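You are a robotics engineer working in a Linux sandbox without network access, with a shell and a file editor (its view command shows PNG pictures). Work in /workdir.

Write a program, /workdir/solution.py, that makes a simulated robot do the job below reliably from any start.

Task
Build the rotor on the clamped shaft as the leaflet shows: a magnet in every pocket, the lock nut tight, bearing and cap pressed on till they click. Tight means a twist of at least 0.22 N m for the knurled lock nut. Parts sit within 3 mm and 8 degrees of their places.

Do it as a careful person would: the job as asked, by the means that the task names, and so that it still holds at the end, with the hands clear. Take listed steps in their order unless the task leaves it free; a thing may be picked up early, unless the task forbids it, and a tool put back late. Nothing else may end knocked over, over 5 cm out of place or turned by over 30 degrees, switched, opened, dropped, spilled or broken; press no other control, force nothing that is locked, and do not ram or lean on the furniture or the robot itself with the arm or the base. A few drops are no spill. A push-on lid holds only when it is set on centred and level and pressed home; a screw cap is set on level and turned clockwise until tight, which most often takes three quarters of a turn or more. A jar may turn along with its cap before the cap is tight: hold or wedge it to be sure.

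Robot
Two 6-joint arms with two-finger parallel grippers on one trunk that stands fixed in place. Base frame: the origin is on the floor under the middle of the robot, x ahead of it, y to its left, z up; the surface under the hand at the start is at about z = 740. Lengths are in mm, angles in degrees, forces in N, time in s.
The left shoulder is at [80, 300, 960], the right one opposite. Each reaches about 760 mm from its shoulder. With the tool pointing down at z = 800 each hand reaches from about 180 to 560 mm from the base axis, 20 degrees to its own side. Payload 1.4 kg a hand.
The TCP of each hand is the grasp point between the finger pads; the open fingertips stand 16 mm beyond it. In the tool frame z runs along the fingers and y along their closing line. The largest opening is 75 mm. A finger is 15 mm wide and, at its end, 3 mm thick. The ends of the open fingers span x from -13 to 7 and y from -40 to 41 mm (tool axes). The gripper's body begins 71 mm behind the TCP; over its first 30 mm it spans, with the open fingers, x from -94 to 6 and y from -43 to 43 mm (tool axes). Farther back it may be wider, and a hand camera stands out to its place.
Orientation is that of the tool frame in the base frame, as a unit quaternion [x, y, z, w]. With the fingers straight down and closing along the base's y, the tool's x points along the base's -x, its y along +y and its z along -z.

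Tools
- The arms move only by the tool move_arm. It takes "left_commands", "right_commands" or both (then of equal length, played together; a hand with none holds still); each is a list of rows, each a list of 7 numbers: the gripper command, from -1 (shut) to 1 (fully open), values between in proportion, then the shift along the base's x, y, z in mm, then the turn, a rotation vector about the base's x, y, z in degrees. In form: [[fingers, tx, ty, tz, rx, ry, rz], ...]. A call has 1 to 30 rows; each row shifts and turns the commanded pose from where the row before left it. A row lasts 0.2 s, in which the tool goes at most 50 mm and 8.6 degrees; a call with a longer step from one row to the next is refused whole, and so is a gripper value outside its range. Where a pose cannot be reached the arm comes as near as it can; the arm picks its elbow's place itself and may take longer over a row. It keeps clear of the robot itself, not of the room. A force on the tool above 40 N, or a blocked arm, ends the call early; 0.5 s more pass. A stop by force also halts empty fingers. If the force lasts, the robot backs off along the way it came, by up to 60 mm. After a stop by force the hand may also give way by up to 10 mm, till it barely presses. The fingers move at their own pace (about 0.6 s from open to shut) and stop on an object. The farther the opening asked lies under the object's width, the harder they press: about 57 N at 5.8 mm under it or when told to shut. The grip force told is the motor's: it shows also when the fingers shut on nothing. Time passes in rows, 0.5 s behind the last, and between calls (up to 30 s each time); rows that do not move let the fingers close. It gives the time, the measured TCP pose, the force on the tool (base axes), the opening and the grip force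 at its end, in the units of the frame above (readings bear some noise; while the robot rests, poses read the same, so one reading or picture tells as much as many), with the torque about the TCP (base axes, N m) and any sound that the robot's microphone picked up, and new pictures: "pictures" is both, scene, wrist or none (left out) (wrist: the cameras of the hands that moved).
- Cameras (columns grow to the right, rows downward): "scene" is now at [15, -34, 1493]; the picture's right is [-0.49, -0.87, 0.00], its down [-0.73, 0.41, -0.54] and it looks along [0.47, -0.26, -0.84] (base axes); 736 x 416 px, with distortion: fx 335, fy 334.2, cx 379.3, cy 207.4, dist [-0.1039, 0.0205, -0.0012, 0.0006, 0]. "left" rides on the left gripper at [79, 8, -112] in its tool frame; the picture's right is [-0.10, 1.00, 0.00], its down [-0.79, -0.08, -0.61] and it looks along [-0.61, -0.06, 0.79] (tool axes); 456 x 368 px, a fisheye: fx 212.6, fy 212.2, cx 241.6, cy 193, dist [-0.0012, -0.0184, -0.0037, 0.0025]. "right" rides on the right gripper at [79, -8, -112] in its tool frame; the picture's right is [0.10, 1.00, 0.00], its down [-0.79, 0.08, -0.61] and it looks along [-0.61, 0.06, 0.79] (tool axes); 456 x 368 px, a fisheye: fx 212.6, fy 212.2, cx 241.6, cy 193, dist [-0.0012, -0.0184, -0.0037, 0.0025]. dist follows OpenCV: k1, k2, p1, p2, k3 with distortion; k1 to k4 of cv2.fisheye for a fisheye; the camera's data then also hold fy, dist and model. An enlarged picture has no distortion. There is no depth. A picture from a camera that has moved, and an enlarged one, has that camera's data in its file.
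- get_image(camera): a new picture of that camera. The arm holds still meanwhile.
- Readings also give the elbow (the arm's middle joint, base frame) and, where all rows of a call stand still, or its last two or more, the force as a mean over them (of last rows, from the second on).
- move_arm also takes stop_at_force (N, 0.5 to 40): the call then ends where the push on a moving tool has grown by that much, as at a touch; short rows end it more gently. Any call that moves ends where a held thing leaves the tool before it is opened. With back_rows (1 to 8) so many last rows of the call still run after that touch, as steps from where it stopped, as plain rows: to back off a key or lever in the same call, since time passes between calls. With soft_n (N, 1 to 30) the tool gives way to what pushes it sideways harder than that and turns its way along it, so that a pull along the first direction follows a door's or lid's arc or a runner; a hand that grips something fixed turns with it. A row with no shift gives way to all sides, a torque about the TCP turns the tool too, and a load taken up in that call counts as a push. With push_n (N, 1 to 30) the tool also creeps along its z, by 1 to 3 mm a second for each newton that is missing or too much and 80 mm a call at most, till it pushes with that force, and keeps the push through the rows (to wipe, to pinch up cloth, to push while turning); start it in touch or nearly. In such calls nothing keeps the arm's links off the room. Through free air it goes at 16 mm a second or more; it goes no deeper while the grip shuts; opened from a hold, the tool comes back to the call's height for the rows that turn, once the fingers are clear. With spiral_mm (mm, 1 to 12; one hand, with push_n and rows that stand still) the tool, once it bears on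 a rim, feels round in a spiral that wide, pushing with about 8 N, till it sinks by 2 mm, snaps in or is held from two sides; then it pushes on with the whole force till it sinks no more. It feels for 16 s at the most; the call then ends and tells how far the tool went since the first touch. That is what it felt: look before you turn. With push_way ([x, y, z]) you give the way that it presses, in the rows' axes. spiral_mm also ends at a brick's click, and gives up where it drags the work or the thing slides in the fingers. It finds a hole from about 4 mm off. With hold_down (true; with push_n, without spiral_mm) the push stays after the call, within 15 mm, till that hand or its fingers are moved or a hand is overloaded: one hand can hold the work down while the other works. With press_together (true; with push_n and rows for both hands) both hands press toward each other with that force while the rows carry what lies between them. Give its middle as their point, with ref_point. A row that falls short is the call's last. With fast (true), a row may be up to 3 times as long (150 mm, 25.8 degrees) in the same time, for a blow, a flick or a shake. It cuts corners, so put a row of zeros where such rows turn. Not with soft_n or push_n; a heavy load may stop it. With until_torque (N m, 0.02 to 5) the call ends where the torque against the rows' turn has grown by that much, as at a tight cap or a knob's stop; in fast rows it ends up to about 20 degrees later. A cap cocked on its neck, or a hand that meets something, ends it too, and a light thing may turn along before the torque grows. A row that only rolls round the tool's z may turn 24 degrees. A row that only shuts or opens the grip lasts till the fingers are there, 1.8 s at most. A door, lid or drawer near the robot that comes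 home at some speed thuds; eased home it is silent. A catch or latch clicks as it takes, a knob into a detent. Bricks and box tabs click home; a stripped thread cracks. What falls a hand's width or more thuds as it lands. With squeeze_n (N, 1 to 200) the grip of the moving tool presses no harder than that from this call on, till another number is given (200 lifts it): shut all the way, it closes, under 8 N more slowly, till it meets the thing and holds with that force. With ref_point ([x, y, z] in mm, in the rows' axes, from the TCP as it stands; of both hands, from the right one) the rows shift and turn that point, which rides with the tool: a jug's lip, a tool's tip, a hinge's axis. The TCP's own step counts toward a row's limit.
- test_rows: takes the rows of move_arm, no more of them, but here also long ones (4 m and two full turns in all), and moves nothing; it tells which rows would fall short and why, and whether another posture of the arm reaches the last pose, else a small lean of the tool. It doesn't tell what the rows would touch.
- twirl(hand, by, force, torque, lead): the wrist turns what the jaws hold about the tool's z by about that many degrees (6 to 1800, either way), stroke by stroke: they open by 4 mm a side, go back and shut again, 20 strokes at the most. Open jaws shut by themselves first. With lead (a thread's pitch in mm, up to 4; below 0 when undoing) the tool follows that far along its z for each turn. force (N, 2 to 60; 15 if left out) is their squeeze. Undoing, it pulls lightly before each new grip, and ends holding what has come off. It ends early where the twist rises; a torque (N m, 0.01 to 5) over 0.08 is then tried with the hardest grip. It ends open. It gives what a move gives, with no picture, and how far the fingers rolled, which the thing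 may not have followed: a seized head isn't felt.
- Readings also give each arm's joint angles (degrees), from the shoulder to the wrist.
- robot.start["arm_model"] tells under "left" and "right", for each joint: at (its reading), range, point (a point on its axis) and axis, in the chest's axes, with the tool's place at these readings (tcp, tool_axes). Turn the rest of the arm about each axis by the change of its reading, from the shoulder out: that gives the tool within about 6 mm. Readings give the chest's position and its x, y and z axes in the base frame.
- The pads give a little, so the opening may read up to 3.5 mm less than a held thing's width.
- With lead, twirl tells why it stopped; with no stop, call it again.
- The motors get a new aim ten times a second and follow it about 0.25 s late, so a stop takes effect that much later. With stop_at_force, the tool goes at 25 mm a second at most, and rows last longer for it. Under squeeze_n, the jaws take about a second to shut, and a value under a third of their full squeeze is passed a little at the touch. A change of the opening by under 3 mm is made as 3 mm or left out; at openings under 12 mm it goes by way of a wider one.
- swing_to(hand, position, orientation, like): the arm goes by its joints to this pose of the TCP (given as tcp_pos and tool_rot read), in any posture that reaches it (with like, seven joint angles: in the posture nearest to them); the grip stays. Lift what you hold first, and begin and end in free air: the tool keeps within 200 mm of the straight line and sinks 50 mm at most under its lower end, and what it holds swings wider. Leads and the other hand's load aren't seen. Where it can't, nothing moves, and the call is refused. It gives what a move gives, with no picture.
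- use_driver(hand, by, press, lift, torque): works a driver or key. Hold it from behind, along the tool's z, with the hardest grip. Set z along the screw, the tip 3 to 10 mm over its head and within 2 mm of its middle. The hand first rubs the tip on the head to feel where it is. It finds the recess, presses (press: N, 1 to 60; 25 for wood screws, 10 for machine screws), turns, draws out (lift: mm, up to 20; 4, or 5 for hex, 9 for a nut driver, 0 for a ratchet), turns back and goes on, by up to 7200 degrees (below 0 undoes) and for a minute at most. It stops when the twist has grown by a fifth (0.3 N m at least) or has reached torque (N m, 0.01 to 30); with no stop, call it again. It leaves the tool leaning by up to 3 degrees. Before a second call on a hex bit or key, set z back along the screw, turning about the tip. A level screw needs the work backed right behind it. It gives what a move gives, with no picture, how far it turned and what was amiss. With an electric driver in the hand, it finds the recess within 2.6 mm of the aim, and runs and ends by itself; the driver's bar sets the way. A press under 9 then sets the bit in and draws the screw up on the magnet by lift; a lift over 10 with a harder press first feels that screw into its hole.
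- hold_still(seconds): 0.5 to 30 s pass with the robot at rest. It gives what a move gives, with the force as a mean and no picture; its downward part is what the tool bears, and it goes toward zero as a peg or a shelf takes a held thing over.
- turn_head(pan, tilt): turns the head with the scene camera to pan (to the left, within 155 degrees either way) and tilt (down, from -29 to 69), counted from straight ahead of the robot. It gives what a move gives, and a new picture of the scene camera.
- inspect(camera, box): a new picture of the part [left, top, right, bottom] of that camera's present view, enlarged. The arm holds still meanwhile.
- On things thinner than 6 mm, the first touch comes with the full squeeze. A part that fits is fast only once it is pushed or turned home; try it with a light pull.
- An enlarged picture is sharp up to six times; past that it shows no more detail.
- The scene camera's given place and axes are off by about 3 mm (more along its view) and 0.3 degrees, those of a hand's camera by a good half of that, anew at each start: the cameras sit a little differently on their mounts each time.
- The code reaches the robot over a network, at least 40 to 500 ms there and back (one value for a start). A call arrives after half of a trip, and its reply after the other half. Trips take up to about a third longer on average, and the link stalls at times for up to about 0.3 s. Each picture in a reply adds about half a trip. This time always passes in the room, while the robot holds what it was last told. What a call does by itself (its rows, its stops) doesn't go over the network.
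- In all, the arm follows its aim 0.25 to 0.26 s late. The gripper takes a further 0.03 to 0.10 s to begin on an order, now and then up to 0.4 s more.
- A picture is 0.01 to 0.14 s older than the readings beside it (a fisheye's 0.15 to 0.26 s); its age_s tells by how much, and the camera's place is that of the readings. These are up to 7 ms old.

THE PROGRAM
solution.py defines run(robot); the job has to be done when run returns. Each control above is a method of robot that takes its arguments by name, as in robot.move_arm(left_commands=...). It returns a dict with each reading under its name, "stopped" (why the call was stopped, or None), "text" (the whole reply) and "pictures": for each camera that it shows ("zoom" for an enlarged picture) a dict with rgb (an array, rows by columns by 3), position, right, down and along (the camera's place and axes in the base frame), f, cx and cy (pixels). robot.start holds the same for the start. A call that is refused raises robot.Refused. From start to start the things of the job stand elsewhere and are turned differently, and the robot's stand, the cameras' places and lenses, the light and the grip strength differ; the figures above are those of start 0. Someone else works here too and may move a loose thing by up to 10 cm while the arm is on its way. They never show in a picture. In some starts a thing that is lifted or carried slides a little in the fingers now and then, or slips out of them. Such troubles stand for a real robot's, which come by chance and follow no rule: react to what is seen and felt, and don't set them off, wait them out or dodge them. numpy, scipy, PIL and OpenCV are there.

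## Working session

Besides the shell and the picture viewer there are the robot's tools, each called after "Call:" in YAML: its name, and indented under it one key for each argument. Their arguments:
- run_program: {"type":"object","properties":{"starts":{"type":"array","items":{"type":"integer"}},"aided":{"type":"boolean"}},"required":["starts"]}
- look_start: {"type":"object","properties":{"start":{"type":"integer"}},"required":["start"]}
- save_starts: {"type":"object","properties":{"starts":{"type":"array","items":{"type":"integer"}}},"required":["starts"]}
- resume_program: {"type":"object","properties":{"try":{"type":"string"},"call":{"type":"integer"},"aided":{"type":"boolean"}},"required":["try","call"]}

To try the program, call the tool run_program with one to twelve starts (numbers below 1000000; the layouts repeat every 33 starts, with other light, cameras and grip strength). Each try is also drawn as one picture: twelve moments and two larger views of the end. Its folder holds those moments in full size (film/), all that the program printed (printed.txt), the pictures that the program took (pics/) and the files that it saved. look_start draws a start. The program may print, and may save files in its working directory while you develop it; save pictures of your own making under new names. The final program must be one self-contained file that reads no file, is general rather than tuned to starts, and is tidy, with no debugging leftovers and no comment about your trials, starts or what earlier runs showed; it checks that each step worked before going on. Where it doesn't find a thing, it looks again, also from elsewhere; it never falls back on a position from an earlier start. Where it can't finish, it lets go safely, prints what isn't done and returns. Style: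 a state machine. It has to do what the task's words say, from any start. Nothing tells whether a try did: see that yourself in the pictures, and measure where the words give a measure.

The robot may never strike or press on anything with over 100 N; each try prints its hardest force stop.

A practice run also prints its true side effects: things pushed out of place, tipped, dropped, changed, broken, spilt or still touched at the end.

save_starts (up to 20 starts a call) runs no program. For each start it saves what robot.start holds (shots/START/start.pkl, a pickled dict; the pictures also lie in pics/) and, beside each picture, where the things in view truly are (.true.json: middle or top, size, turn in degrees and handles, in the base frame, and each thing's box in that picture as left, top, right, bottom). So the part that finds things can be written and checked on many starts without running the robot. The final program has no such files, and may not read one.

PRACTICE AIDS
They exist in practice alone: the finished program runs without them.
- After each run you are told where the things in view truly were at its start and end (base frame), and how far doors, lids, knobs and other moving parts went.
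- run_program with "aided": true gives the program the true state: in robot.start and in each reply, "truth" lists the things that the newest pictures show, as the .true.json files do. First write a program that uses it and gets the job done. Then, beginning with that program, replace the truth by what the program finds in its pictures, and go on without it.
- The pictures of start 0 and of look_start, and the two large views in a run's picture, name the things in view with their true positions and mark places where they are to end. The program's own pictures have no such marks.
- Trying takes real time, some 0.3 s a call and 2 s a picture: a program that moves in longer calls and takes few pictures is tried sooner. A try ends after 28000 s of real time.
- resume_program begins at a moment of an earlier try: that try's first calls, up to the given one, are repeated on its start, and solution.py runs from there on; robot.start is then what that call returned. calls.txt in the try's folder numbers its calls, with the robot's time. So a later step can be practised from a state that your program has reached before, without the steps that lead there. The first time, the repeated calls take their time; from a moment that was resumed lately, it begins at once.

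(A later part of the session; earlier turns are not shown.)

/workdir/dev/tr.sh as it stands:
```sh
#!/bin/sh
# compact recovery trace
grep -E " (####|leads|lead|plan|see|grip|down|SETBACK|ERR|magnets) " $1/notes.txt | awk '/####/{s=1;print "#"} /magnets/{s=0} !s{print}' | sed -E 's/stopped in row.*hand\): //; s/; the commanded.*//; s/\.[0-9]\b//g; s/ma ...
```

```bash
cd /workdir && cat dev/run.py | head -80; cat dev/sol_drop.py
```

```text
import sys,os,io,traceback,time; sys.path.insert(0,'/workdir/dev')
import core
from dbg import *
class Rec2(Rec):
    def __init__(s,robot,n=0): super().__init__(robot); s.n0=n; s.f=open('log.txt','w')
    def __getattr__(s,n):
        f=Rec.__getattr__(s,n)
        def g(**kw):
            r=f(**kw); side='left' if 'left_commands' in kw or kw.get('hand')=='left' else 'right'
            if n not in('inspect','get_image','test_rows'):
                o={k:v for k,v in kw.items() if 'commands' not in k and k not in('position','like','orientation')}; R=np.array(kw.get(side+'_commands',[[0]*7]))
                s.f.write('%d t%.0f %s %s n%d g%.2f %s %s p%s F%s T%s w%.1f %s\n'%(s.n(),r['t'],n[:5],side[0],len(R),R[-1,0],R[:,1:].sum(0).round(1).tolist(),o or '',r[side+'_tcp_pos'],r[side+'_contact_force'],r[side+'_wrist_torque'],r[side+'_grip_width'],extra(r) or '')); s.f.flush()
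            return r
        return g
    def n(s): return s.n0+len(s.log)
def dump(job,state,robot):
    class P(pickle.Pickler):
        def persistent_id(s,o):
            if o is robot: return ('robot',)
            if isinstance(o,Kind): return ('kind',[k for k,v in vars(core).items() if v is o][0])
            if isinstance(o,Shot) or isinstance(o,np.ndarray) and o.size>1e5:
                key=BIG.get(id(o))
                if key is None:
                    key=BIG[id(o)]=(os.path.abspath('big%d.npz'%len(BIG)),o)
                    if isinstance(o,Shot): np.savez_compressed(key[0],rgb=o.rgb,k=[o.f,o.cx,o.cy],pose=o.pose)
                    else: np.savez_compressed(key[0],a=o)
                return ('big',key[0])
    os.makedirs('st',exist_ok=True)
    P(open('st/%d.pkl'%robot.n(),'wb')).dump((job,state.__name__))
BIG={}
def undump(path,robot):
    memo={}
    class U(pickle.Unpickler):
        def persistent_load(s,p):
            if p[0]=='robot': return robot
            if p[0]=='kind': return getattr(core,p[1])
            if p[1] not in memo:
                z=np.load(p[1]); memo[p[1]]=z['a'] if 'a' in z else Shot(dict(rgb=z['rgb'],f=z['k'][0],cx=z['k'][1],cy=z['k'][2]),z['pose'])
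            return memo[p[1]]
    job,name=U(open(path,'rb')).load(); return job,getattr(job,name)
def fmt(x):
    if isinstance(x,np.ndarray) and x.shape==(4,4): return pp(x)
    if isinstance(x,(float,np.floating)): return '%.2f'%x
    return str(x)
def setup(robot,resume=None):
    n=int(resume.split('/')[-1]) if resume else 0
    robot=Rec2(robot,n); LOG=open('notes.txt','w'); os.makedirs('sh',exist_ok=True)
    def note(*items,shot=None,edges=None,match=None,kind=None):
        LOG.write('%d '%robot.n()+' '.join(map(fmt,items))+'\n'); LOG.flush()
        if shot is not None:
            name='sh/%04d_%s'%(robot.n(),items[0]); im=shot.rgb
            if match is not None:
                if edges is None: edges=kind.edges(shot.eye(match.pose))
                im=draw(shot,edges,match.pose,match.hits if match.hits is not None and len(match.hits)==len(edges) else None)
            cv2.imwrite(name+'.jpg',im[...,::-1],[1,90])
            pickle.dump((cv2.imencode('.png',shot.rgb)[1],shot.f,shot.cx,shot.cy,shot.pose,getattr(shot,'tool',None),None if match is None else match.pose,[fmt(i) for i in items]),open(name+'.pk','wb'))
    core.note=note
    if resume: job,state=undump('/workdir/runs/%s/st/%s.pkl'%tuple(resume.split('/')),robot)
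    else: job=core.Job(robot); state=job.start
    return robot,job,state,note
def loadshot(path):
    png,f,cx,cy,pose,tool,P,items=pickle.load(open(path,'rb')); s=Shot(dict(rgb=cv2.imdecode(png,1),f=f,cx=cx,cy=cy),pose); s.tool=tool; return s,P,items
def drive(robot,job,state,note,until=None):
    while state is not None:
        dump(job,state,robot); note('==',state.__name__,len(job.todo))
        if until and until(job,state): break
        state=job.step(state) if hasattr(job,'step') else state()
    robot.save(); return state
import sys; sys.path.insert(0,'/workdir/dev')
from scatter import *
def run(robot):
    robot,job,state,note=setup(robot)
    drive(robot,job,state,note,lambda j,s:s==j.choose); rng=np.random.default_rng(int(abs(job.plate[1,3])*100)+1); b=job.bench
    def where(job,arm,t):
        for _ in range(200):
            if t.kind is MAGNET:
                if rng.random()<0.8: return raised(arm.pose(),-rng.uniform(0,80)) if arm.margin(raised(arm.pose(),-80))>3 else None
                T=job.tool_for(job.plate@shift(*rng.normal(0,22,2),150)@rot_z(rng.uniform(0,360)))
            else: T=job.tool_for(shift(*pos(t.pose)[:2],TABLE+rng.uniform(45,70))@rot_z(rng.uniform(0,360))@rot_y(rng.uniform(50,90) if t.kind in (CAP,NUT,BEARING) else rng.uniform(15,30)))
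            if np.isfinite(b.awkwardness(arm,[T],t.kind.opening,b.cylinders(b.stack),6)): return T
    for group in ([MAGNET]*2,[MAGNET]*2,[MAGNET,DISC],[MAGNET,CAP]):
        ts=[]
        for k in group:
            c=[t for t in b.things if t.kind is k and not t.examined and t not in ts]
            if c: ts.append(c[rng.integers(len(c))])
        note('#### scatter'); scatter(job,note,ts,rng,where); job.setbacks=5; job.lost_at=pos(job.plate)+100
        try: drive(robot,job,job.recover,note,lambda j,s:s==j.approach and not j.move.thing.fallen or s==j.give_up)
        except Exception: print(traceback.format_exc()[-400:]); break
        job.clear_view(); print('lack',[k.name for k in job.lacking()],'fallen',sum(t.fallen for t in b.things),job.setbacks-5,end='; ')
```

```bash
cd /workdir && dev/tr.sh runs/053_start6 130 | awk '/^#/{n++} n>=3' | head -90
```

```text
#
377 ms 10 [431 169 740 y18 t-0,-0]
377 leads [('disc', [547, -350, 760]), ('disc', [567, -373, 748]), ('m', [567, 220, 748]), ('m', [557, -356, 748]), ('m', [526, -3
383 lead disc 0.89 [548 -355 753 y90 t3,13]
390 lead m 1.00 [568 235 748 y-1 t-1,-57]
397 lead m 0.42 [552 -365 735 y-168 t-2,27]
403 lead m 0.38 [516 -370 749 y49 t42,-38]
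411 lead m 0.53 [388 112 751 y18 t18,-54]
424 lead m 0.41 [470 -17 752 y90 t57,2]
430 lead m 0.45 [497 -148 734 y148 t-23,16]
437 lead m 0.42 [490 -147 731 y89 t-0,24]
444 lead m 0.44 [444 -143 739 y90 t0,26]
444 plan m 7.31 L [0 -7 21 y90 t-0,36] [567 209 748 y-1 t1,57]
448 see m 1.00 [0 1 -0 y0 t0,0]
457 grip 4.00 [-0 -1 -1 y0 t0,0] [6 0 0]
462 SETBACK something is in the way of the L hand
468 SETBACK something is in the way of the L hand
474 SETBACK something is in the way of the L hand
480 SETBACK something is in the way of the L hand
486 SETBACK something is in the way of the L hand
#
544 ms 9 [431 165 740 y18 t-0,-0]
544 leads [('m', [380, 221, 748]), ('m', [398, 106, 748]), ('m', [351, 179, 748]), ('m', [340, 210, 748]), ('cap', [588, -263, 748
551 lead m 0.76 [383 223 745 y-144 t-47,-15]
557 lead m 0.53 [397 88 750 y-158 t-17,54]
563 lead m 0.54 [371 170 747 y-161 t-18,54]
569 lead m 0.37 [352 205 742 y-172 t-4,48]
577 lead cap 0.84 [588 -267 755 y-180 t1,-3]
589 lead m 0.40 [494 -148 744 y-179 t3,56]
596 lead m 0.43 [468 -140 748 y88 t57,0]
603 lead m 0.40 [443 -143 739 y90 t2,27]
603 plan m 8.74 L [-6 0 24 y0 t15,0] [383 223 745 y-144 t-47,-15]
608 see m 0.62 [2 1 0 y0 t0,0]
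617 grip 0.00 [8 -0 3 y0 t0,0] [-0  0  3]
617 SETBACK the grip on the m missed
644 ms 9 [431 165 740 y18 t-0,-0]
644 leads [('m', [380, 213, 748]), ('m', [398, 105, 748]), ('m', [350, 181, 748]), ('m', [357, 161, 748])]
651 lead m 0.64 [380 216 746 y-153 t-46,-16]
657 lead m 0.49 [393 90 749 y-166 t-10,53]
663 lead m 0.53 [370 172 746 y-161 t-18,54]
669 lead m 0.53 [377 152 747 y-161 t-18,54]
682 lead m 0.47 [440 -26 740 y89 t57,0]
689 lead m 0.38 [489 -134 746 y29 t22,-40]
696 lead m 0.40 [471 -139 745 y92 t57,2]
703 lead m 0.39 [473 -162 735 y-163 t-13,46]
703 plan m 14.50 L [-11 -0 14 y-0 t36,0] [380 216 746 y-153 t-46,-16]
708 see m 0.77 [2 1 -0 y0 t-0,0]
717 grip 16.80 [1 0 1 y0 t0,0] [0 0 1]
724 down [327 10 744 y-56 t-9,56] 741.11
728 plan m 5.30 R [-13 -0 27 y-0 t36,0] [323 36 742 y-56 t9,-56]
734 see m 1.00 [-2 5 0 y-0 t0,-0]
743 grip 16.60 [1 1 -2 y0 t0,0] [0 0.  1. ]
748 SETBACK something is in the way of the R hand
754 SETBACK something is in the way of the R hand
760 SETBACK something is in the way of the R hand
766 SETBACK something is in the way of the R hand
```

```bash
cd /workdir && cat src/p5*.py
```

```text
# ---------------------------------------------------------------------- arms

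TRAVEL_HEIGHT = 935.0
STIFFNESS = np.array([1500.0, 1500.0, 1500.0, 175.0, 175.0, 175.0])  # N mm a degree
ERROR_SIZES = np.r_[[3.0] * 6, [7.0] * 3, [1.7] * 3, [0.2] * 3]


class Setback(Exception):
    """A step went wrong; the hand is to be cleared and the bench looked over again."""


class Arm:
    """An arm with its hand camera.

    The joint readings are off by nearly constant angles. These, the shoulder's place as the head sees it and the
    camera's seat are estimated from views of the plate. Poses given to and by this class are corrected ones.
    """

    def __init__(self, robot, side):
        self.robot, self.side, self.name = robot, side, "left" if side > 0 else "right"
        self.lens = robot.start["pictures"][self.name]
        self.errors = np.zeros(15)
        self.sightings = []
        self.sag = np.zeros(6)
        self.note(robot.start)
        self.command = self.reading
        self.mount = inv(self.reading) @ camera_pose(self.lens)
        self.jaws = self.width

    def note(self, reply):
        self.reply = reply
        turn = Rotation.from_quat(reply[self.name + "_tool_rot"]).as_matrix()
        self.reading = make_pose(turn, reply[self.name + "_tcp_pos"])
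        self.width = reply[self.name + "_grip_width"]
        self.force = np.array(reply[self.name + "_contact_force"])
        return reply

    def corrected(self, reading, errors=None):
        errors = self.errors if errors is None else errors
        return shift(*errors[6:9]) @ forward(self.side, inverse(self.side, reading) + errors[:6])

    def pose(self):
        return self.corrected(self.reading)

    def seat(self, errors=None):
        """The camera's pose in the tool frame."""
        return self.mount @ nudge(np.eye(4), (self.errors if errors is None else errors)[9:])

    def joints_for(self, pose):
        return inverse(self.side, make_pose(pose[:3, :3], pose[:3, 3] - self.errors[6:9])) - self.errors[:6]

    def margin(self, pose):
        return spare_angle(self.joints_for(pose))

    def add_sighting(self, shot, seen, known):
        """Refines the errors by a shot in which a thing with the known pose appeared at the seen pose."""
        self.sightings.append((shot.reading, inv(shot.pose) @ seen, known))

        def misses(errors):
            steps = [step_between(pose, self.corrected(reading, errors) @ self.seat(errors) @ relative)
                     for reading, relative, pose in self.sightings]
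            return np.r_[(np.array(steps) / [0.8, 0.8, 1.0, 0.4, 0.4, 0.3]).ravel(), errors / ERROR_SIZES]

        self.errors = least_squares(misses, self.errors, loss="soft_l1", f_scale=2.0, x_scale=ERROR_SIZES).x

    def look(self, points):
        """An enlarged shot of the hand camera that takes in the given points."""
        height, width = self.lens["rgb"].shape[:2]
        at = lens_pixels(self.lens, apply(inv(self.pose() @ self.seat()), points))
        half = np.clip(np.ptp(at, axis=0).max() / 2, 30, 150)
        x, y = np.clip((at.min(0) + at.max(0)) / 2, half, [width - half, height - half])
        box = [float(x - half), float(y - half), float(x + half), float(y + half)]
        picture = self.robot.inspect(camera=self.name, box=box)["pictures"]["zoom"]
        reading = camera_pose(picture) @ inv(self.mount)
        shot = Shot(picture, self.corrected(reading) @ self.seat())
        shot.reading, shot.tool = reading, self.corrected(reading)
        return shot

    def look_at(self, point, radius):
        return self.look(np.asarray(point) + radius * np.vstack([np.eye(3), -np.eye(3)]))

    def row(self, step=(0.0,) * 6):
        return [float(np.clip(self.jaws / 37.5 - 1, -1, 1)), *map(float, step)]

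    def send(self, rows, **options):
        return self.note(self.robot.move_arm(**{self.name + "_commands": rows}, **options))

    def drive(self, commands, speed=150.0, rest=0, **options):
        """Runs through uncorrected poses at speed (mm a second)."""
        rows, last = [], self.command
        for command in commands:
            step = step_between(last, command)
            count = int(np.ceil(max(np.linalg.norm(step[:3]) / min(0.2 * speed, 48),
                                    np.linalg.norm(step[3:]) / min(0.1 * speed, 8), 1e-6)))
            rows += [self.row(step / count)] * count
            last = command
        rows += [self.row()] * rest
        self.command = last
        for first in range(0, len(rows), 30):
            reply = self.send(rows[first:first + 30], **options)
            if reply["stopped"]:
                self.command = self.reading
                if not options:
                    raise Setback("the %s arm was stopped: %s" % (self.name, reply["stopped"]))
                break
            if any("out of reach" in key for key in reply):
                self.command = forward(self.side, inverse(self.side, self.reading) + self.sag)
                raise Setback("the %s arm fell short" % self.name)
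        return reply

    def move(self, *poses, lead=0.0, **options):
        """Runs through poses; the joints are aimed lead degrees beyond them."""
        commands = []
        for pose in poses:
            aim = self.joints_for(pose) + self.sag + lead
            command = self.tipped(forward(self.side, aim), range(-12, 13),
                                  lambda other: spare_angle(inverse(self.side, other), 6) > 0)
            commands.append(forward(self.side, np.clip(aim, JOINT_LOW, JOINT_HIGH)) if command is None else command)
        return self.drive(commands, **options)

    def press(self, pose, point, force, **options):
        """Makes the soft joints push with a force at a point of the tool frame, where the tool is held at pose."""
        joints = self.joints_for(pose)
        ends = [apply(forward(self.side, joints + change), point) for change in np.vstack([np.eye(6), -np.eye(6)])]
        torques = np.degrees((np.array(ends[:6]) - ends[6:]) / 2 @ force)
        return self.move(pose, lead=torques / STIFFNESS, speed=25.0, **options)

    def steer(self, pose, speed=40.0, gain=0.8):
        """Moves through free air, and learns how far the soft joints trail."""
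        self.move(pose, speed=speed, rest=1)
        self.sag = np.clip(self.sag + gain * (self.joints_for(pose) - inverse(self.side, self.reading)), -4, 4)

    def descend(self, pose, heights):
        """Comes down over a pose in stages, each of which corrects the next."""
        for height in heights:
            self.steer(raised(pose, height), speed=max(30.0, 3.0 * height))
            if self.pose()[2, 3] > pose[2, 3] + height + 7:
                raise Setback("something is in the way of the %s hand" % self.name)

    def lift(self, height, speed=40.0):
        """Goes straight up, allowing for the friction of the joints that turn back."""
        pose = self.pose()
        goal = self.within_reach(raised(pose, height))
        goal = raised(pose, height) if goal is None else goal
        self.sag = self.sag + 0.7 * np.tanh((self.joints_for(goal) - self.joints_for(pose)) / (0.015 * height))
        self.move(goal, speed=speed)

    def relax(self):
        """Takes the strain out of the joints."""
        self.sag[:] = 0
        self.move(self.pose())

    def route(self, start, end):
        """Poses on the way by the joints, kept from dipping under the straight line."""
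        first, last = self.joints_for(start), self.joints_for(end)
        poses = []
        for part in np.linspace(0, 1, 2 + int(np.abs(last - first).max() / 7))[1:]:
            pose = self.corrected(forward(self.side, first + part * (last - first)))
            lifted = raised(pose, max(0.0, start[2, 3] + part * (end[2, 3] - start[2, 3]) - pose[2, 3]))
            poses.append(lifted if self.margin(lifted) > 0 else pose)
        return poses

    def travel(self, pose):
        return self.move(*self.route(self.pose(), pose), speed=200.0)

    def tipped(self, pose, tips, will_do):
        """The pose, tipped towards or away from the shoulder as little as it takes; or None."""
        axis = unit(np.cross(pos(pose) - shoulder(self.side), UP))
        poses = (nudge(pose, np.r_[0, 0, 0, tip * axis]) for tip in sorted(tips, key=abs))
        return next(filter(will_do, poses), None)

    def within_reach(self, pose):
        return self.tipped(pose, range(-32, 49, 4), lambda other: self.margin(other) > 1)

    def column(self, pose, step=25.0):
        """Poses from just over this one up to the height of travel."""
        rise = max(TRAVEL_HEIGHT - pose[2, 3], 10.0)
        count = int(np.ceil(rise / step))
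        return [self.within_reach(raised(pose, rise * (k + 1) / count)) for k in range(count)]

    def radial(self, point):
        return heading(np.asarray(point) - shoulder(self.side))

    def calibrate(self, plate):
        """Looks at the plate in several postures. Tells whether the views agree."""
        middle, good = apply(plate, [0, 0, 10]), 0
        for turn, lean in [(0, 5), (-60, 15), (-35, 0), (0, 28), (35, 0), (70, 15)]:
            views = [shift(*rot_z(self.radial(middle))[:3, 0] * -back)
                     @ tool_pose(middle + 185 * UP, self.radial(middle) + turn, lean) @ shift(50.0)
                     for back in range(0, 200, 15)]
            view = next((view for view in views if self.margin(view) > 4), None)
            if view is None:
                continue
            self.travel(view)
            first = not self.sightings
            shot = self.look_at(middle, 125 if first else 90)
            match = find_plate(shot, plate, 70 if first else 35, (-8, -4, 0, 4, 8), [15, 15, 15, 5, 5, 5])
            if match.share > 0.65:
                self.add_sighting(shot, match.pose, plate)
                good += 1
        return good >= 4

    def swing(self, pose):
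        joints = self.joints_for(pose)
        self.command = forward(self.side, joints)
        return self.note(self.robot.swing_to(
            hand=self.name, position=pos(self.command).tolist(), like=np.insert(joints, 2, 0.0).tolist(),
            orientation=Rotation.from_matrix(self.command[:3, :3]).as_quat().tolist()))

    def set_jaws(self, width, **options):
        self.jaws = width
        return self.send([self.row()], **options)

    def holds(self, width):
        """Whether the jaws stand as they do when shut on a thing this wide."""
        return abs(self.width + 1 - width) < min(3.0, 0.4 * width)

    def parking(self):
        """A pose beside the robot, out of the head's view."""
        return tool_pose([130, 560 * self.side, 960], 75 * self.side)
```

```bash
cd /workdir && awk '$1>=457 && $1<=470' runs/053_start6/log.txt | cut -c1-190; awk '$1>=486 && $1<=500' runs/053_start6/log.txt | cut -c1-190; awk '$1>=743 && $1<=749' runs/053_start6/log.txt | cut -c1-190; awk '$1>=486 && $1<=505' runs/053_start6/notes.txt | cut -c1-150
```

```text
457 t1450 move_ l n1 g-1.00 [0.0, 0.0, 0.0, 0.0, 0.0, 0.0]  p[576.7, 230.0, 757.4] F[6.6, 0.8, 0.4] T[0.05, 0.04, -0.04] w4.0 
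458 t1452 move_ l n6 g-1.00 [2.3, -1.0, 41.8, -0.1, -0.8, -0.1]  p[575.7, 229.9, 787.1] F[-0.4, -0.2, -0.8] T[0.01, -0.01, -0.04] w4.0 
459 t1454 move_ l n7 g-1.00 [-4.4, -0.2, 151.6, -1.1, -7.9, 0.1]  p[572.5, 228.7, 942.1] F[-2.1, -1.6, -0.9] T[-0.02, -0.05, 0.01] w4.0 
460 t1485 move_ l n30 g-1.00 [-245.0, -292.5, -23.2, 35.3, 131.6, 95.5]  p[329.4, -62.5, 926.5] F[1.9, 0.2, 0.0] T[0.01, 0.05, 0.01] w4.0 
461 t1487 move_ l n6 g-1.00 [2.1, -1.5, -111.4, -0.0, -0.0, -0.0]  p[331.3, -63.4, 812.2] F[1.1, -0.2, 0.0] T[0.04, 0.03, 0.01] w4.0 
462 t1488 move_ l n3 g-1.00 [0.3, -0.2, -16.1, 0.0, 0.0, 0.0]  p[330.8, -64.7, 796.6] F[0.2, 0.0, 0.8] T[-0.01, 0.06, -0.01] w4.0 
463 t1489 move_ l n1 g-1.00 [0.9, 1.5, 1.1, -0.3, -0.3, 0.0]  p[331.0, -63.8, 796.8] F[0.6, 0.3, -0.3] T[-0.03, 0.03, 0.01] w4.0 
464 t1491 move_ l n4 g-1.00 [1.5, -0.0, 18.4, -0.2, -0.3, 0.0]  p[331.3, -62.0, 808.6] F[-0.2, -0.6, -0.3] T[0.0, 0.0, -0.02] w4.0 
465 t1493 move_ l n5 g-1.00 [2.2, 0.5, 32.4, -0.2, -0.3, -0.1]  p[332.8, -61.3, 842.3] F[0.1, 0.1, -0.9] T[-0.06, -0.03, 0.01] w4.0 
466 t1494 move_ l n5 g-1.00 [-1.4, 2.7, 103.3, -0.5, -1.1, 0.0]  p[333.0, -60.7, 943.9] F[0.7, 0.2, -0.7] T[0.03, 0.05, -0.03] w4.0 
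467 t1521 move_ l n9 g-1.00 [5.6, -9.2, -124.2, 0.8, 0.9, -0.1]  p[339.5, -67.7, 827.7] F[0.6, 0.3, 0.4] T[-0.02, 0.0, 0.0] w4.0 
468 t1522 move_ l n3 g-1.00 [0.8, -0.6, -16.4, 0.0, 0.0, 0.0]  p[340.1, -68.3, 811.1] F[-0.2, 0.1, 0.4] T[0.01, 0.03, 0.0] w4.0 
469 t1523 move_ l n1 g-1.00 [0.6, 2.9, 1.0, -0.2, -0.1, -0.0]  p[340.1, -66.6, 810.3] F[1.2, -0.5, -0.7] T[0.03, 0.02, 0.03] w4.0 
470 t1525 move_ l n4 g-1.00 [2.3, 0.1, 18.6, -0.3, -0.5, 0.1]  p[339.9, -65.3, 822.7] F[-0.8, -0.9, -0.1] T[-0.02, -0.02, 0.04] w4.0 
486 t1619 move_ l n3 g-1.00 [0.8, -0.6, -16.4, 0.0, 0.0, 0.0]  p[340.5, -68.9, 810.4] F[-0.4, 0.6, -0.6] T[0.01, -0.01, -0.01] w4.0 
487 t1626 move_ l n30 g-1.00 [-162.2, 634.8, 141.9, 36.1, -15.0, 23.5]  p[181.9, 563.5, 952.5] F[0.8, 2.2, 0.1] T[-0.03, -0.05, 0.0] w4.0 
488 t1627 move_ l n2 g-1.00 [-46.7, 4.0, 9.5, 0.6, 2.5, 0.9]  p[134.4, 568.9, 962.4] F[2.5, 2.8, 0.1] T[-0.03, -0.02, 0.04] w4.0 
489 t1629 move_ l n1 g-0.20 [0.0, 0.0, 0.0, 0.0, 0.0, 0.0]  p[133.9, 568.7, 962.1] F[0.2, 0.6, 0.3] T[0.03, -0.01, 0.0] w30.0 {'heard': 'thud'}
490 t1634 move_ l n22 g-0.20 [283.9, -333.2, -107.2, 4.3, -8.7, -101.6]  p[416.2, 235.0, 857.3] F[0.1, 0.1, -0.7] T[0.03, -0.04, -0.02] w30.0 {'heard': 'thud'}
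492 t1637 move_ l n6 g-0.20 [-1.8, 1.3, -1.4, 0.6, -0.7, -45.0]  p[414.7, 236.2, 853.5] F[-2.8, 0.1, -0.2] T[-0.04, -0.07, 0.03] w30.0 
493 t1638 move_ l n3 g-0.20 [0.6, -0.1, -35.4, -0.0, -0.0, 0.0]  p[417.0, 235.5, 821.6] F[0.0, -0.4, 0.3] T[0.02, 0.03, 0.0] w30.0 
494 t1640 move_ l n3 g-0.20 [-1.6, -0.9, -16.3, -0.2, 0.2, -0.4]  p[415.3, 233.9, 805.1] F[0.6, 0.0, 0.5] T[-0.02, 0.0, 0.01] w30.0 
495 t1641 move_ l n3 g-0.20 [-0.1, 0.3, -12.5, 0.2, 0.1, -0.0]  p[414.9, 235.0, 792.4] F[-2.2, 0.0, 1.3] T[-0.01, -0.06, 0.06] w30.0 
497 t1643 move_ l n3 g-0.20 [-1.5, -1.9, -7.8, 0.2, 0.2, 0.0]  p[412.5, 234.0, 784.2] F[-0.6, 0.0, 0.5] T[0.0, -0.01, 0.04] w30.0 
498 t1645 move_ l n2 g-0.20 [0.8, -0.8, -5.8, -0.1, -0.2, 0.3]  p[413.2, 233.3, 779.4] F[0.5, 1.5, -0.6] T[0.02, -0.01, 0.0] w30.0 
499 t1646 move_ l n1 g-1.00 [0.0, 0.0, 0.0, 0.0, 0.0, 0.0]  p[413.5, 233.2, 779.1] F[0.5, 0.2, 0.0] T[-0.02, 0.04, -0.03] w3.9 
500 t1648 move_ l n5 g-1.00 [3.5, -0.8, 37.0, -0.2, -0.8, -0.0]  p[414.5, 232.3, 809.4] F[-0.8, -0.1, -1.4] T[0.0, -0.01, -0.03] w3.9 
743 t2524 move_ r n1 g-1.00 [0.0, 0.0, 0.0, 0.0, 0.0, 0.0]  p[340.7, 22.2, 761.1] F[0.5, 0.0, 1.0] T[0.0, -0.01, -0.01] w16.6 
744 t2526 move_ r n5 g-1.00 [3.4, 3.5, 38.9, 0.6, -0.7, -0.0]  p[340.9, 22.5, 792.8] F[2.5, 1.0, -1.9] T[0.0, 0.06, 0.07] w16.6 
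745 t2530 move_ r n12 g-1.00 [-4.1, -3.0, 151.9, -0.4, 0.3, -0.0]  p[338.0, 18.9, 944.1] F[0.3, 0.9, -1.1] T[0.02, 0.0, -0.02] w16.6 
746 t2541 move_ r n30 g-1.00 [-70.4, 8.8, -1.2, -49.8, 89.6, -75.0]  p[269.2, 30.3, 947.3] F[-0.6, -1.2, -0.3] T[0.0, 0.01, -0.01] w16.6 
747 t2545 move_ r n14 g-1.00 [5.9, 12.1, -132.7, -13.9, 14.1, -15.9]  p[275.0, 43.0, 817.7] F[-1.8, 0.8, 0.2] T[-0.01, -0.01, 0.01] w16.6 
748 t2546 move_ r n3 g-1.00 [0.3, 0.3, -16.3, 0.0, -0.0, -0.0]  p[275.6, 43.0, 801.1] F[1.1, 0.8, -0.3] T[0.01, 0.03, 0.01] w16.6 
749 t2547 move_ r n1 g-1.00 [3.2, -0.6, 1.4, -0.2, -0.2, 0.4]  p[277.3, 42.2, 800.8] F[-2.6, -1.4, 1.6] T[0.05, -0.01, -0.03] w16.6 
486 SETBACK something is in the way of the left hand
486 == give_up 19
488 #### scatter
491 see magnet 0.79 [-2.8 2.3 -1.3 y-0.0 t0.0,0.0]
496 see magnet 0.96 [-2.2 -0.5 0.2 y-0.1 t0.2,-0.1]
499 grip 3.90 [-0.1 0.2 0.6 y0.0 t0.0,0.0] [0.5 0.2 0. ]
```

```bash
cd /workdir && cat src/p6*.py
```

```text
# ------------------------------------------------------------------ planning
# A grip table holds a cost for each arm, lean and facing; it is infinite where that grip cannot be had.

LEANS = np.arange(-10, 56, 5)
FACINGS = np.arange(0, 360, 10)
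HOVER = 40.0
RELAY_COST = 5.0
RESCUE_PLAY = 9
FLANGE, SHOULDER, THREAD, SEAT, TIP = 44.0, 104.5, 121.5, 132.5, 141.5
SHAFT_STEPS = [(23.8, 22), (14, FLANGE), (9, SHOULDER), (6, THREAD), (5, SEAT), (3, TIP)]


def grip_pose(kind, facing, lean):
    """The tool's pose in the frame of a part that it grips near its fingertips."""
    corner = 6.5 * (abs(np.sin(np.radians(lean))) + np.cos(np.radians(lean)))
    return tool_pose([0, 0, kind.grip + corner], facing, lean) @ shift(z=-10)


@lru_cache
def hand_points(opening, side):
    """Points on the fingers, the gripper's body, the wrist and the camera, in the tool frame."""
    points, spacing = [], 4 if opening < 20 else 12
    for z in np.r_[np.arange(16, -61, -0.4 * spacing - 2), -75, -95]:
        rear = np.interp(z, [-48, -36, -20, 0, 16], [-90, -62, -42, -21, -5])
        thick = np.interp(z, [-70, -40, -15, 0, 16], [28, 17, 8, 4, 3])
        points += [[x, way * (opening / 2 + out), z] for x in np.linspace(rear, 6.5, 2 + int((6.5 - rear) / spacing))
                   for out in (0, thick) for way in (1, -1)]
    points += [[x, y, -71] for x in np.linspace(-94, 6, 9) for y in np.linspace(-43, 43, 9)]
    points += [[x, y, z] for x in (-94, -44, 6) for y in (-48, 0, 48) for z in (-110, -170, -240)]
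    points += [[x, 0, -114] for x in range(15, 70, 12)]
    points += [[83 + x, 8 * side + y, -118 + z] for x, z in ((-18, 0), (0, 18), (18, 0)) for y in (-14, 0, 14)]
    return np.array(points, float)


def gap_between(points, cylinders):
    """The least gap between points and upright cylinders; it is told up to 20 mm."""
    low, high = points.min(0) - 20, points.max(0) + 20
    near = (np.maximum(low[:2] - cylinders[:, :2], cylinders[:, :2] - high[:2]).max(1) < cylinders[:, 2])
    cylinders = cylinders[near & (cylinders[:, 3] > low[2])]
    points = points[points[:, 2] < cylinders[:, 3].max(initial=0) + 20]
    aside = np.hypot(points[:, :1] - cylinders[:, 0], points[:, 1:2] - cylinders[:, 1]) - cylinders[:, 2]
    return np.maximum(aside, points[:, 2:] - cylinders[:, 3]).min(initial=20.0)


class Entry:
    """How a magnet is tipped, away from the shaft and endways, so that one corner goes first into its pocket."""

    def __init__(self, grip, end):
        self.tips, self.depth = ((16, 12), 12) if MAGNET.width(grip) < 9 else ((12, 7), 7)
        self.mirror = np.array([1, end, 1])
        self.corner = self.mirror * [2.5, 9, 0]

    def pose(self, corner=(2.5, 9, 0), tipped=1.0):
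        """The magnet in its pocket's frame, with that corner at the given point."""
        return (shift(*self.mirror * corner) @ rot_y(self.tips[0] * tipped)
                @ rot_x(-self.mirror[1] * self.tips[1] * tipped) @ shift(*-self.corner))


class Thing:
    """A loose part. It is examined if a hand has found it or put it there."""

    def __init__(self, kind, pose, examined=False):
        self.kind, self.pose, self.examined, self.relays = kind, pose, examined, 0

    @property
    def middle(self):
        return self.kind.middle(self.pose)

    @property
    def fallen(self):
        return tilt_of(self.pose) > (12 if self.kind is MAGNET else 35)

    def cylinder(self):
        corners = self.kind.corners(self.pose)
        return [*self.middle[:2], np.hypot(*(corners - self.middle)[:, :2].T).max(), corners[:, 2].max()]


class Place:
    """Where a part is to go: its kind, the height of the stack before it, and a magnet's pocket."""

    def __init__(self, kind, stack, pocket=None):
        self.kind, self.stack, self.pocket = kind, stack, pocket


class Move:
    """A thing's way to its place, or to a spot on the bench from where another grip takes it on."""

    def __init__(self, cost, arm, grip, thing, place, relay):
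        self.cost, self.arm, self.grip, self.thing, self.place, self.relay = cost, arm, grip, thing, place, relay
        self.tries, self.checks, self.seated_grip = 0, 0, None


class Bench:
    """What stands on the bench, as upright cylinders, and the leaflet as a wall that leans back."""

    def __init__(self, head, plate):
        self.head, self.plate = head, plate
        self.things, self.pegs, self.tray, self.misses = [], [], [], []
        self.stack = FLANGE
        view = head.view
        x, y = np.meshgrid(np.arange(view.width), np.arange(view.height))
        corner, right, down = (view.on_level(pixel, TABLE) for pixel in ([0, 0], [1, 0], [0, 1]))
        front = [(point - pos(plate)) @ plate[:3, 0] for point in (corner, right, down)]
        wall = head.beyond & (front[0] + x * (front[1] - front[0]) + y * (front[2] - front[0]) < -100)
        self.wall = (cv2.distanceTransform((~wall).astype(np.uint8), cv2.DIST_L2, 3)
                     - cv2.distanceTransform(wall.astype(np.uint8), cv2.DIST_L2, 3))

    def rotor(self, stack):
        """Rows of x, y, radius and top."""
        steps = SHAFT_STEPS + [(CORE.radius, stack)] * (stack > FLANGE)
        return np.array([[*pos(self.plate)[:2], radius, TABLE + top] for radius, top in steps])

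    def set_tray(self, pose):
        rows = [(x, y, 30, 6) for x in (-30, 30) for y in range(-63, 64, 42)]
        rows += [(x, y, radius, 14) for x, radius in ((-57, 10), (0, 8), (57, 10)) for y in range(-84, 85, 7)]
        rows += [(x, y, 3, 14) for x in range(-48, 49, 4) for y in (-91, 91)]
        self.tray = [[*apply(pose, [x, y, 0])[:2], radius, TABLE + top] for x, y, radius, top in rows]

    def cylinders(self, stack, without=None, berth=5.0):
        rows = [[*apply(self.plate, [x, y, 0])[:2], 22, TABLE + 12]
                for x in range(-32, 33, 32) for y in range(-42, 43, 28)]
        rows += [thing.cylinder() for thing in self.things if thing is not without]
        rows += [[*shoulder(side)[:2], 85, 1100] for side in (1, -1)]
        return np.vstack([self.rotor(stack) + [0, 0, berth, 0.6 * berth], rows + self.pegs + self.tray])

    def hulls(self):
        """Points round each known thing and each step of the rotor."""
        hulls = [thing.kind.corners(thing.pose) for thing in self.things]
        for (x, y, radius, top), low in zip(self.rotor(self.stack), [10, 22, FLANGE, SHOULDER, THREAD, SEAT, FLANGE]):
            hulls.append(np.vstack([ring(radius, z, ANY, 0)[:, :3] + [x, y, 0] for z in (TABLE + low, top)]))
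        return [np.vstack([hull + 3 * way for way in (*np.eye(3), *-np.eye(3))]) for hull in hulls]

    def clearance(self, tool, hand, cylinders, floor):
        """The least gap of the hand's points. The fingertips may touch what is no higher than floor."""
        view, points, tips = self.head.view, apply(tool, hand), hand[:, 2] > 5
        at = view.pixels(np.c_[points[:, :2], np.full(len(points), TABLE)]).astype(int)
        wall = self.wall[np.clip(at[:, 1], 0, view.height - 1), np.clip(at[:, 0], 0, view.width - 1)]
        trunk = np.maximum(points[:, 0] - 150, points[:, 2] - 900)
        return min(gap_between(points[tips], cylinders[cylinders[:, 3] > floor]), gap_between(points[~tips], cylinders),
                   (wall + 0.15 * (points[:, 2] - TABLE)).min(), trunk.min(), points[~tips, 2].min() - TABLE + 1)

    def unhidden(self, eye, points, stack):
        """Whether the rotor leaves the view of all these points free."""
        rays = np.linspace(np.tile(eye, (len(points), 1)), points, 40)[:-1].reshape(-1, 3)
        return gap_between(rays, self.rotor(stack)) > 0

    def in_sight(self, eye, kind, pose, stack):
        return self.unhidden(eye, apply(pose, ring(0.8 * kind.radius, kind.height, ANY, 0, 6)[:, :3]), stack)

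    def awkwardness(self, arm, tools, opening=None, cylinders=None, least=3.0, floor=TABLE):
        """The cost of a row of tool poses. The last is the highest, and the hand must be able to come down to it."""
        if arm.margin(tools[-1]) < 2:
            return np.inf
        margin, above = min(map(arm.margin, tools)), arm.column(tools[-1], 50.0)
        if margin < 2 or any(tool is None for tool in above):
            return np.inf
        cost = (max(0, 15 - margin) / 5) ** 2
        if cylinders is None:
            return cost
        gap = min(self.clearance(tool, hand_points(opening, arm.side), cylinders, floor) for tool in tools + above)
        return cost + max(0, 4 * least + 5 - gap) / 3 if gap >= least else np.inf

    def resting_cost(self, arm, kind, pose, grip, stack, thing=None):
        """The cost of taking a part from the bench, or of standing it there."""
        tools = [pose @ grip, raised(pose @ grip, HOVER)]
        cost = self.awkwardness(arm, tools, kind.opening, self.cylinders(stack, thing))
        if np.isfinite(cost):
            cost += 8 * (not self.in_sight(pos(tools[1] @ arm.mount), kind, pose, stack))
            tips = apply(tools[0], [[x, way * kind.opening / 2, 16] for x in (-5, 6.5) for way in (1, -1)])
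            cost += max(0.0, kind.corners(pose)[:, 2].min() - tips[:, 2].min() - 4) + self.distrust(tools[0])
        return cost

    def distrust(self, tool):
        """The added cost of a grip like one that has failed."""
        return 6 * sum(np.abs(step_between(miss, tool)).max() < 18 for miss in self.misses)

    def lookouts(self, arms, point, distances=(100, 140, 180)):
        """An arm, and two poses from which its camera sees a point from different sides; or None."""
        pairs, cylinders = [], self.cylinders(self.stack)
        for arm in arms:
            views = []
            for turn in range(-100, 101, 20):
                for distance, lean in itertools.product(distances, (10, 25, 40)):
                    view = tool_pose(point, arm.radial(point) + turn, lean) @ shift(z=-distance)
                    cost, eye = self.awkwardness(arm, [view], 75, cylinders, 8.0), pos(view @ arm.mount)
                    if np.isfinite(cost):
                        hidden = sum(not self.unhidden(eye, [point + aside], self.stack)
                                     for aside in ring(9, 4, ANY, 0, 4)[:, :3])
                        views.append((cost / 2 + distance / 40 + lean / 20 + 3 * hidden, unit(eye - point), view))
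            for (cost, ray, view), (more, other_ray, other) in itertools.combinations(views, 2):
                apart = np.degrees(np.arccos(min(ray @ other_ray, 1.0)))
                pairs.append((cost + more + max(0.0, 42 - apart) / 3, arm, [view, other]))
        return min(pairs, key=lambda pair: pair[0])[1:] if pairs else None

    def viewpoint(self, arm, thing, grip):
        """A pose over a thing from which to look at it. A magnet is hard to make out edge-on."""
        if thing.fallen:
            lookouts = self.lookouts([arm], thing.middle)
            if lookouts is None:
                raise Setback("the %s cannot be looked at" % thing.kind.name)
            return lookouts[1][0]
        if thing.kind is not MAGNET:
            return raised(thing.pose @ grip, HOVER)
        for turn in (45, -45, 30, -30) if MAGNET.width(grip) < 9 else ():
            views = [raised(thing.pose @ rot_z(part * turn) @ grip, 75) for part in (0.3, 0.6, 1)]
            if (np.isfinite(self.awkwardness(arm, views, MAGNET.opening, self.cylinders(self.stack), 6.0))
                    and self.in_sight(pos(views[-1] @ arm.mount), MAGNET, thing.pose, self.stack)):
                return views[-1]
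        return arm.within_reach(raised(thing.pose @ grip, 75))

    def seat_of(self, place):
        """A magnet's pose over its pocket, or any other part's pose on the stack."""
        if place.kind is MAGNET:
            return self.plate @ rot_z(60 * place.pocket) @ shift(POCKET_RADIUS, 0, place.stack)
        return self.plate @ shift(z=place.stack)

    def entries(self, arm, place, grip):
        """The ways to bring a magnet into its pocket as (cost, entry), the cheapest first."""
        options = []
        for entry in (Entry(grip, 1), Entry(grip, -1)):
            stations = shift(z=-entry.depth), entry.pose((2.5, 9, -4), 0.5), entry.pose((2.5, 9, -2)), shift(z=20)
            tools = [self.seat_of(place) @ station @ grip for station in stations]
            options.append((self.awkwardness(arm, tools, MAGNET.width(grip), self.rotor(place.stack), 1.0), entry))
        return sorted(options, key=lambda option: option[0])

    def placing_cost(self, arm, place, grip):
        """The cost of bringing a part to its place; grip is the tool's pose in that place's frame."""
        if place.kind is MAGNET:
            return self.entries(arm, place, grip)[0][0]
        seat = self.seat_of(place)
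        turns = (30, -30, 0) if place.kind is NUT else (0,)
        tools = [seat @ rot_z(turn) @ grip for turn in turns]
        return self.awkwardness(arm, tools + [raised(tools[-1], TIP + 14 - place.stack)])

    def free_spots(self, arms, count):
        """Places on the bare bench that are well clear and easy for the arms to reach."""
        room = cv2.distanceTransform((~self.head.covered).astype(np.uint8), cv2.DIST_L2, 3)
        cylinders, scored = self.cylinders(TIP), []
        for x in range(250, 620, 12):
            for y in range(-500, 560, 12):
                column, row = self.head.view.pixels([x, y, TABLE])[0].astype(int)
                gaps = np.hypot(cylinders[:, 0] - x, cylinders[:, 1] - y) - cylinders[:, 2]
                clear = min(room[row, column], gaps.min())
                reach = [np.hypot(*([x, y] - shoulder(arm.side)[:2])) for arm in arms]
                if clear > 36:
                    strain = sum(max(r - 450, 340 - r, 0) for r in reach)
                    scored.append((min(clear, 65) + 0.4 * min(gaps[0], 140) - 0.5 * strain, upright([x, y, TABLE])))
        return [pose for _, pose in strongest(scored, 60)[:count]]


class Planner:
    """Pairs the things of a kind with their places, and picks arms and grips."""

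    def __init__(self, bench, arms, kind):
        self.bench, self.arms, self.kind = bench, arms, kind
        self.tables = {}

    def table(self, key, cost, facings=FACINGS):
        if key not in self.tables:
            costs = np.full((len(self.arms), len(LEANS), len(FACINGS)), np.inf)
            for index in np.ndindex(costs.shape):
                arm, lean, facing = self.arms[index[0]], LEANS[index[1]], FACINGS[index[2]]
                if facing in facings:
                    costs[index] = cost(arm, grip_pose(self.kind, facing, lean))
            self.tables[key] = costs
        return self.tables[key]

    @property
    def facings(self):
        """A magnet is gripped squarely, by its faces or by its edges."""
        return (0, 90, 180, 270) if self.kind is MAGNET else FACINGS

    def resting(self, pose, stack, thing=None):
        costs = self.table((pose.tobytes(), stack), lambda arm, grip: self.bench.resting_cost(
            arm, self.kind, pose, grip, stack, thing), self.facings if thing else FACINGS)
        return costs + (((LEANS - 10) / 30) ** 2)[:, None]

    def placing(self, place):
        costs = self.table(place, lambda arm, grip: self.bench.placing_cost(arm, place, grip), self.facings)
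        return costs + (((LEANS - 10) / 15) ** 2 + 6 * (LEANS > 35))[:, None]

    def join(self, start, goal):
        """The cheapest grip that serves two tables: cost, arm and grip."""
        costs = start + np.min([np.roll(goal, turn // 10, axis=2) for turn in range(0, 360, self.kind.symmetry)], 0)
        arm, lean, facing = np.unravel_index(costs.argmin(), costs.shape)
        return costs.min(), self.arms[arm], grip_pose(self.kind, FACINGS[facing], LEANS[lean])

    def spots(self):
        if "spots" not in self.tables:
            self.tables["spots"] = [spot for arms in ([self.arms], [[arm] for arm in self.arms]) for some in arms
                                    for spot in self.bench.free_spots(some, len(some))]
        return self.tables["spots"]

    def stops(self, place):
        """Poses on the bench from which a part can be taken on to its place: (cost from there, pose, grip table)."""
        if ("stops", place) not in self.tables:
            stops = self.tables["stops", place] = []
            for spot in self.spots():
                for yaw in range(0, self.kind.symmetry, 10):
                    there, later = (np.roll(self.resting(spot, stack), -yaw // 10, axis=2)
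                                    for stack in (self.bench.stack, place.stack))
                    later = np.where(np.isin(FACINGS, self.facings), later, np.inf)
                    stops.append((min(self.join(later, self.placing(place))[0], 99.0), spot @ rot_z(yaw), there))
        return self.tables["stops", place]

    def stop_for(self, arm, grip, place):
        """The best pose on the bench for a part that is held with this grip."""
        options = [(onward + self.bench.resting_cost(arm, self.kind, pose @ rot_z(turn), grip, self.bench.stack),
                    pose @ rot_z(turn))
                   for onward, pose, _ in self.stops(place) for turn in range(0, 360, self.kind.symmetry)]
        return min([(np.inf, None)] + options, key=lambda option: option[0])[1]

    def move_for(self, thing, place):
        moves = [Move(*self.join(self.resting(thing.pose, place.stack, thing), self.placing(place)),
                      thing, place, False)]
        toll = RELAY_COST * (1 + 2 * thing.relays)
        if moves[0].cost > toll + 2:
            for onward, _, there in self.stops(place):
                cost, arm, grip = self.join(self.resting(thing.pose, self.bench.stack, thing), there)
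                moves.append(Move(cost + toll + (onward if onward < 99 else np.inf), arm, grip, thing, place, True))
        return min(moves, key=lambda move: move.cost)

    def moves(self, places, due=None):
        """The cheapest set of moves that fills the places, or those of its moves that fill the ones that are due."""
        things = [thing for thing in self.bench.things if thing.kind is self.kind and not thing.fallen]
        places = [place for place in places if place.kind is self.kind]
        moves = [[self.move_for(thing, place) for place in places] for thing in things]
        costs = np.reshape([min(move.cost, 99.0) - 200 * (move.place in (due or ())) for row in moves for move in row],
                           (len(things), len(places)))
        moves = [moves[row][column] for row, column in zip(*linear_sum_assignment(costs))]
        return [move for move in moves if due is None or move.place in due]


class Rescue:
    """Plans for a fallen part. It is gripped across a level line, turned about that line and set down again.

    Where no such turn brings it upright, it is first laid down where one does.
    """

    def __init__(self, bench, arms, thing):
        self.bench, self.arms, self.thing, self.kind = bench, arms, thing, thing.kind
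        self.cylinders = bench.cylinders(bench.stack, thing, 1.0)
        self.spots = [spot for some in (arms, arms[:1], arms[1:]) for spot in bench.free_spots(some, 3)]
        self.onward = {}

    def grips(self, pose):
        """Rows of (cost, grip); those of a row differ only in depth, the deepest first."""
        kind, lowest = self.kind, self.kind.corners(pose)[:, 2].min()
        if kind is MAGNET:
            lines = [(pose[:3, k], pose[:3, 2] * along * (k < 2)) for k in range(3) for along in (0, 6, -6)[:3 - k // 2 * 2]]
        elif abs(pose[2, 2]) > 0.9:
            lines = [(rot_z(way)[:3, 0], 0) for way in range(0, 180, 30)]
        else:
            lines = [(unit(np.cross(pose[:3, 2], UP)), 0)]
        for (axis, aside), way, lean in itertools.product(lines, (1, -1), (-35, -25, -10, 5, 20, 35, 45, 50)):
            point = kind.middle(pose) + aside
            if abs(axis[2]) < 0.6:
                frame = make_pose(level_frame(way * axis, UP), point)
                tool = tool_pose([0, 0, 0], 0, lean) @ shift(-np.clip(lean / 4, -5, 6.5), 0, -16.5)
                cost = 15 * abs(axis[2]) + ((lean - 10) / 30) ** 2 + np.linalg.norm(aside) / 6
                deepest = min(8.0, point[2] - lowest)
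                yield [(cost + max(0.0, 2.5 - depth) * 2 + (deepest - depth) / 3, inv(pose) @ frame @ raised(tool, -depth))
                       for depth in np.arange(deepest, 0.4, -1.5)]

    def picks(self, pose, righting=False):
        """The grips that an arm can take, as (cost, arm, grip)."""
        picks, floor = [], self.kind.corners(pose)[:, 2].min() + 4
        for row in filter(None, self.grips(pose)):
            if righting and not any(stands for stands, _ in self.rests(row[0][1])):
                continue
            for arm, opening in ((arm, self.kind.width(row[0][1]) + RESCUE_PLAY) for arm in self.arms):
                if arm.margin(pose @ row[0][1]) > 2:
                    picks.append(min(((cost + self.bench.distrust(pose @ grip) + 2 * self.bench.awkwardness(
                        arm, [pose @ grip, raised(pose @ grip, HOVER)], opening, self.cylinders, 0.5, floor), arm, grip)
                                      for cost, grip in row), key=lambda pick: pick[0]))
        return [pick for pick in picks if np.isfinite(pick[0])]

    def rests(self, grip):
        """How the part can be set down with a grip: whether it then stands, and its turn.

        A round part may be let go aslant, as it drops onto its face.
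        """
        kind, across, rests = self.kind, grip[:3, 1], []
        axes = np.eye(3) if kind is MAGNET else [UP] + [unit(np.cross(UP, across))] * (kind is CAP)
        for up in [*axes, *np.negative(axes)]:
            if abs(up @ across) < 0.3 and not (kind is CAP and up[2] < -0.9):
                turn, stands = make_pose(level_frame(across, up).T, np.zeros(3)), abs(up[2]) > 0.9
                lean = np.degrees(np.arctan2(-up @ grip[:3, 0], -up @ grip[:3, 2]))
                slant = np.clip(lean - np.clip(lean, -20, 30), -25, 25) * (stands and kind is not MAGNET)
                if -43 < lean - slant < 56:
                    rests.append((stands, rot_y(slant) @ turn))
        return rests

    def rest_for(self, arm, grip):
        """The best pose on the bench for the part that is held with this grip, as (cost, pose)."""
        kind, options = self.kind, [(np.inf, None)]
        for (stands, turn), spot, yaw in itertools.product(self.rests(grip), self.spots, range(0, 360, 20)):
            pose = kind.grounded(spot @ rot_z(yaw) @ turn @ shift(z=-kind.height / 2))
            cost = self.bench.awkwardness(arm, [pose @ grip, raised(pose @ grip, HOVER)], kind.opening, self.cylinders)
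            if np.isfinite(cost) and not stands:
                key = (*pos(spot), *np.round(pose[:3, 2] * (1 if kind is CAP else np.sign(pose[0, 2])), 1),
                       round(abs(pose[2, 0])) * (kind is MAGNET))
                if key not in self.onward:
                    self.onward[key] = min([pick[0] for pick in self.picks(pose, True)], default=np.inf)
                cost += RELAY_COST + self.onward[key]
            options.append((cost, pose))
        return min(options, key=lambda option: option[0])

    def move(self):
        best = Move(np.inf, None, None, self.thing, None, True)
        picks = [(cost + 2 * RELAY_COST * (not any(stands for stands, _ in self.rests(grip))), cost, arm, grip)
                 for cost, arm, grip in self.picks(self.thing.pose)]
        for least, cost, arm, grip in sorted(picks, key=lambda pick: pick[0])[:16]:
            if least < best.cost:
                cost += self.rest_for(arm, grip)[0]
                best = min(best, Move(cost, arm, grip, self.thing, None, True), key=lambda move: move.cost)
        return best


def leaflet_order():
    """The places, in the order in which the leaflet fills them."""
    places, stack = [], FLANGE
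    for kind in (DISC, CORE, CORE, DISC, NUT, BEARING, CAP):
        places.append(Place(kind, stack))
        stack = {NUT: THREAD, BEARING: SEAT}.get(kind, stack + kind.height)
        if kind is CORE:
            places += [Place(MAGNET, stack, pocket) for pocket in range(6)]
    return places
```

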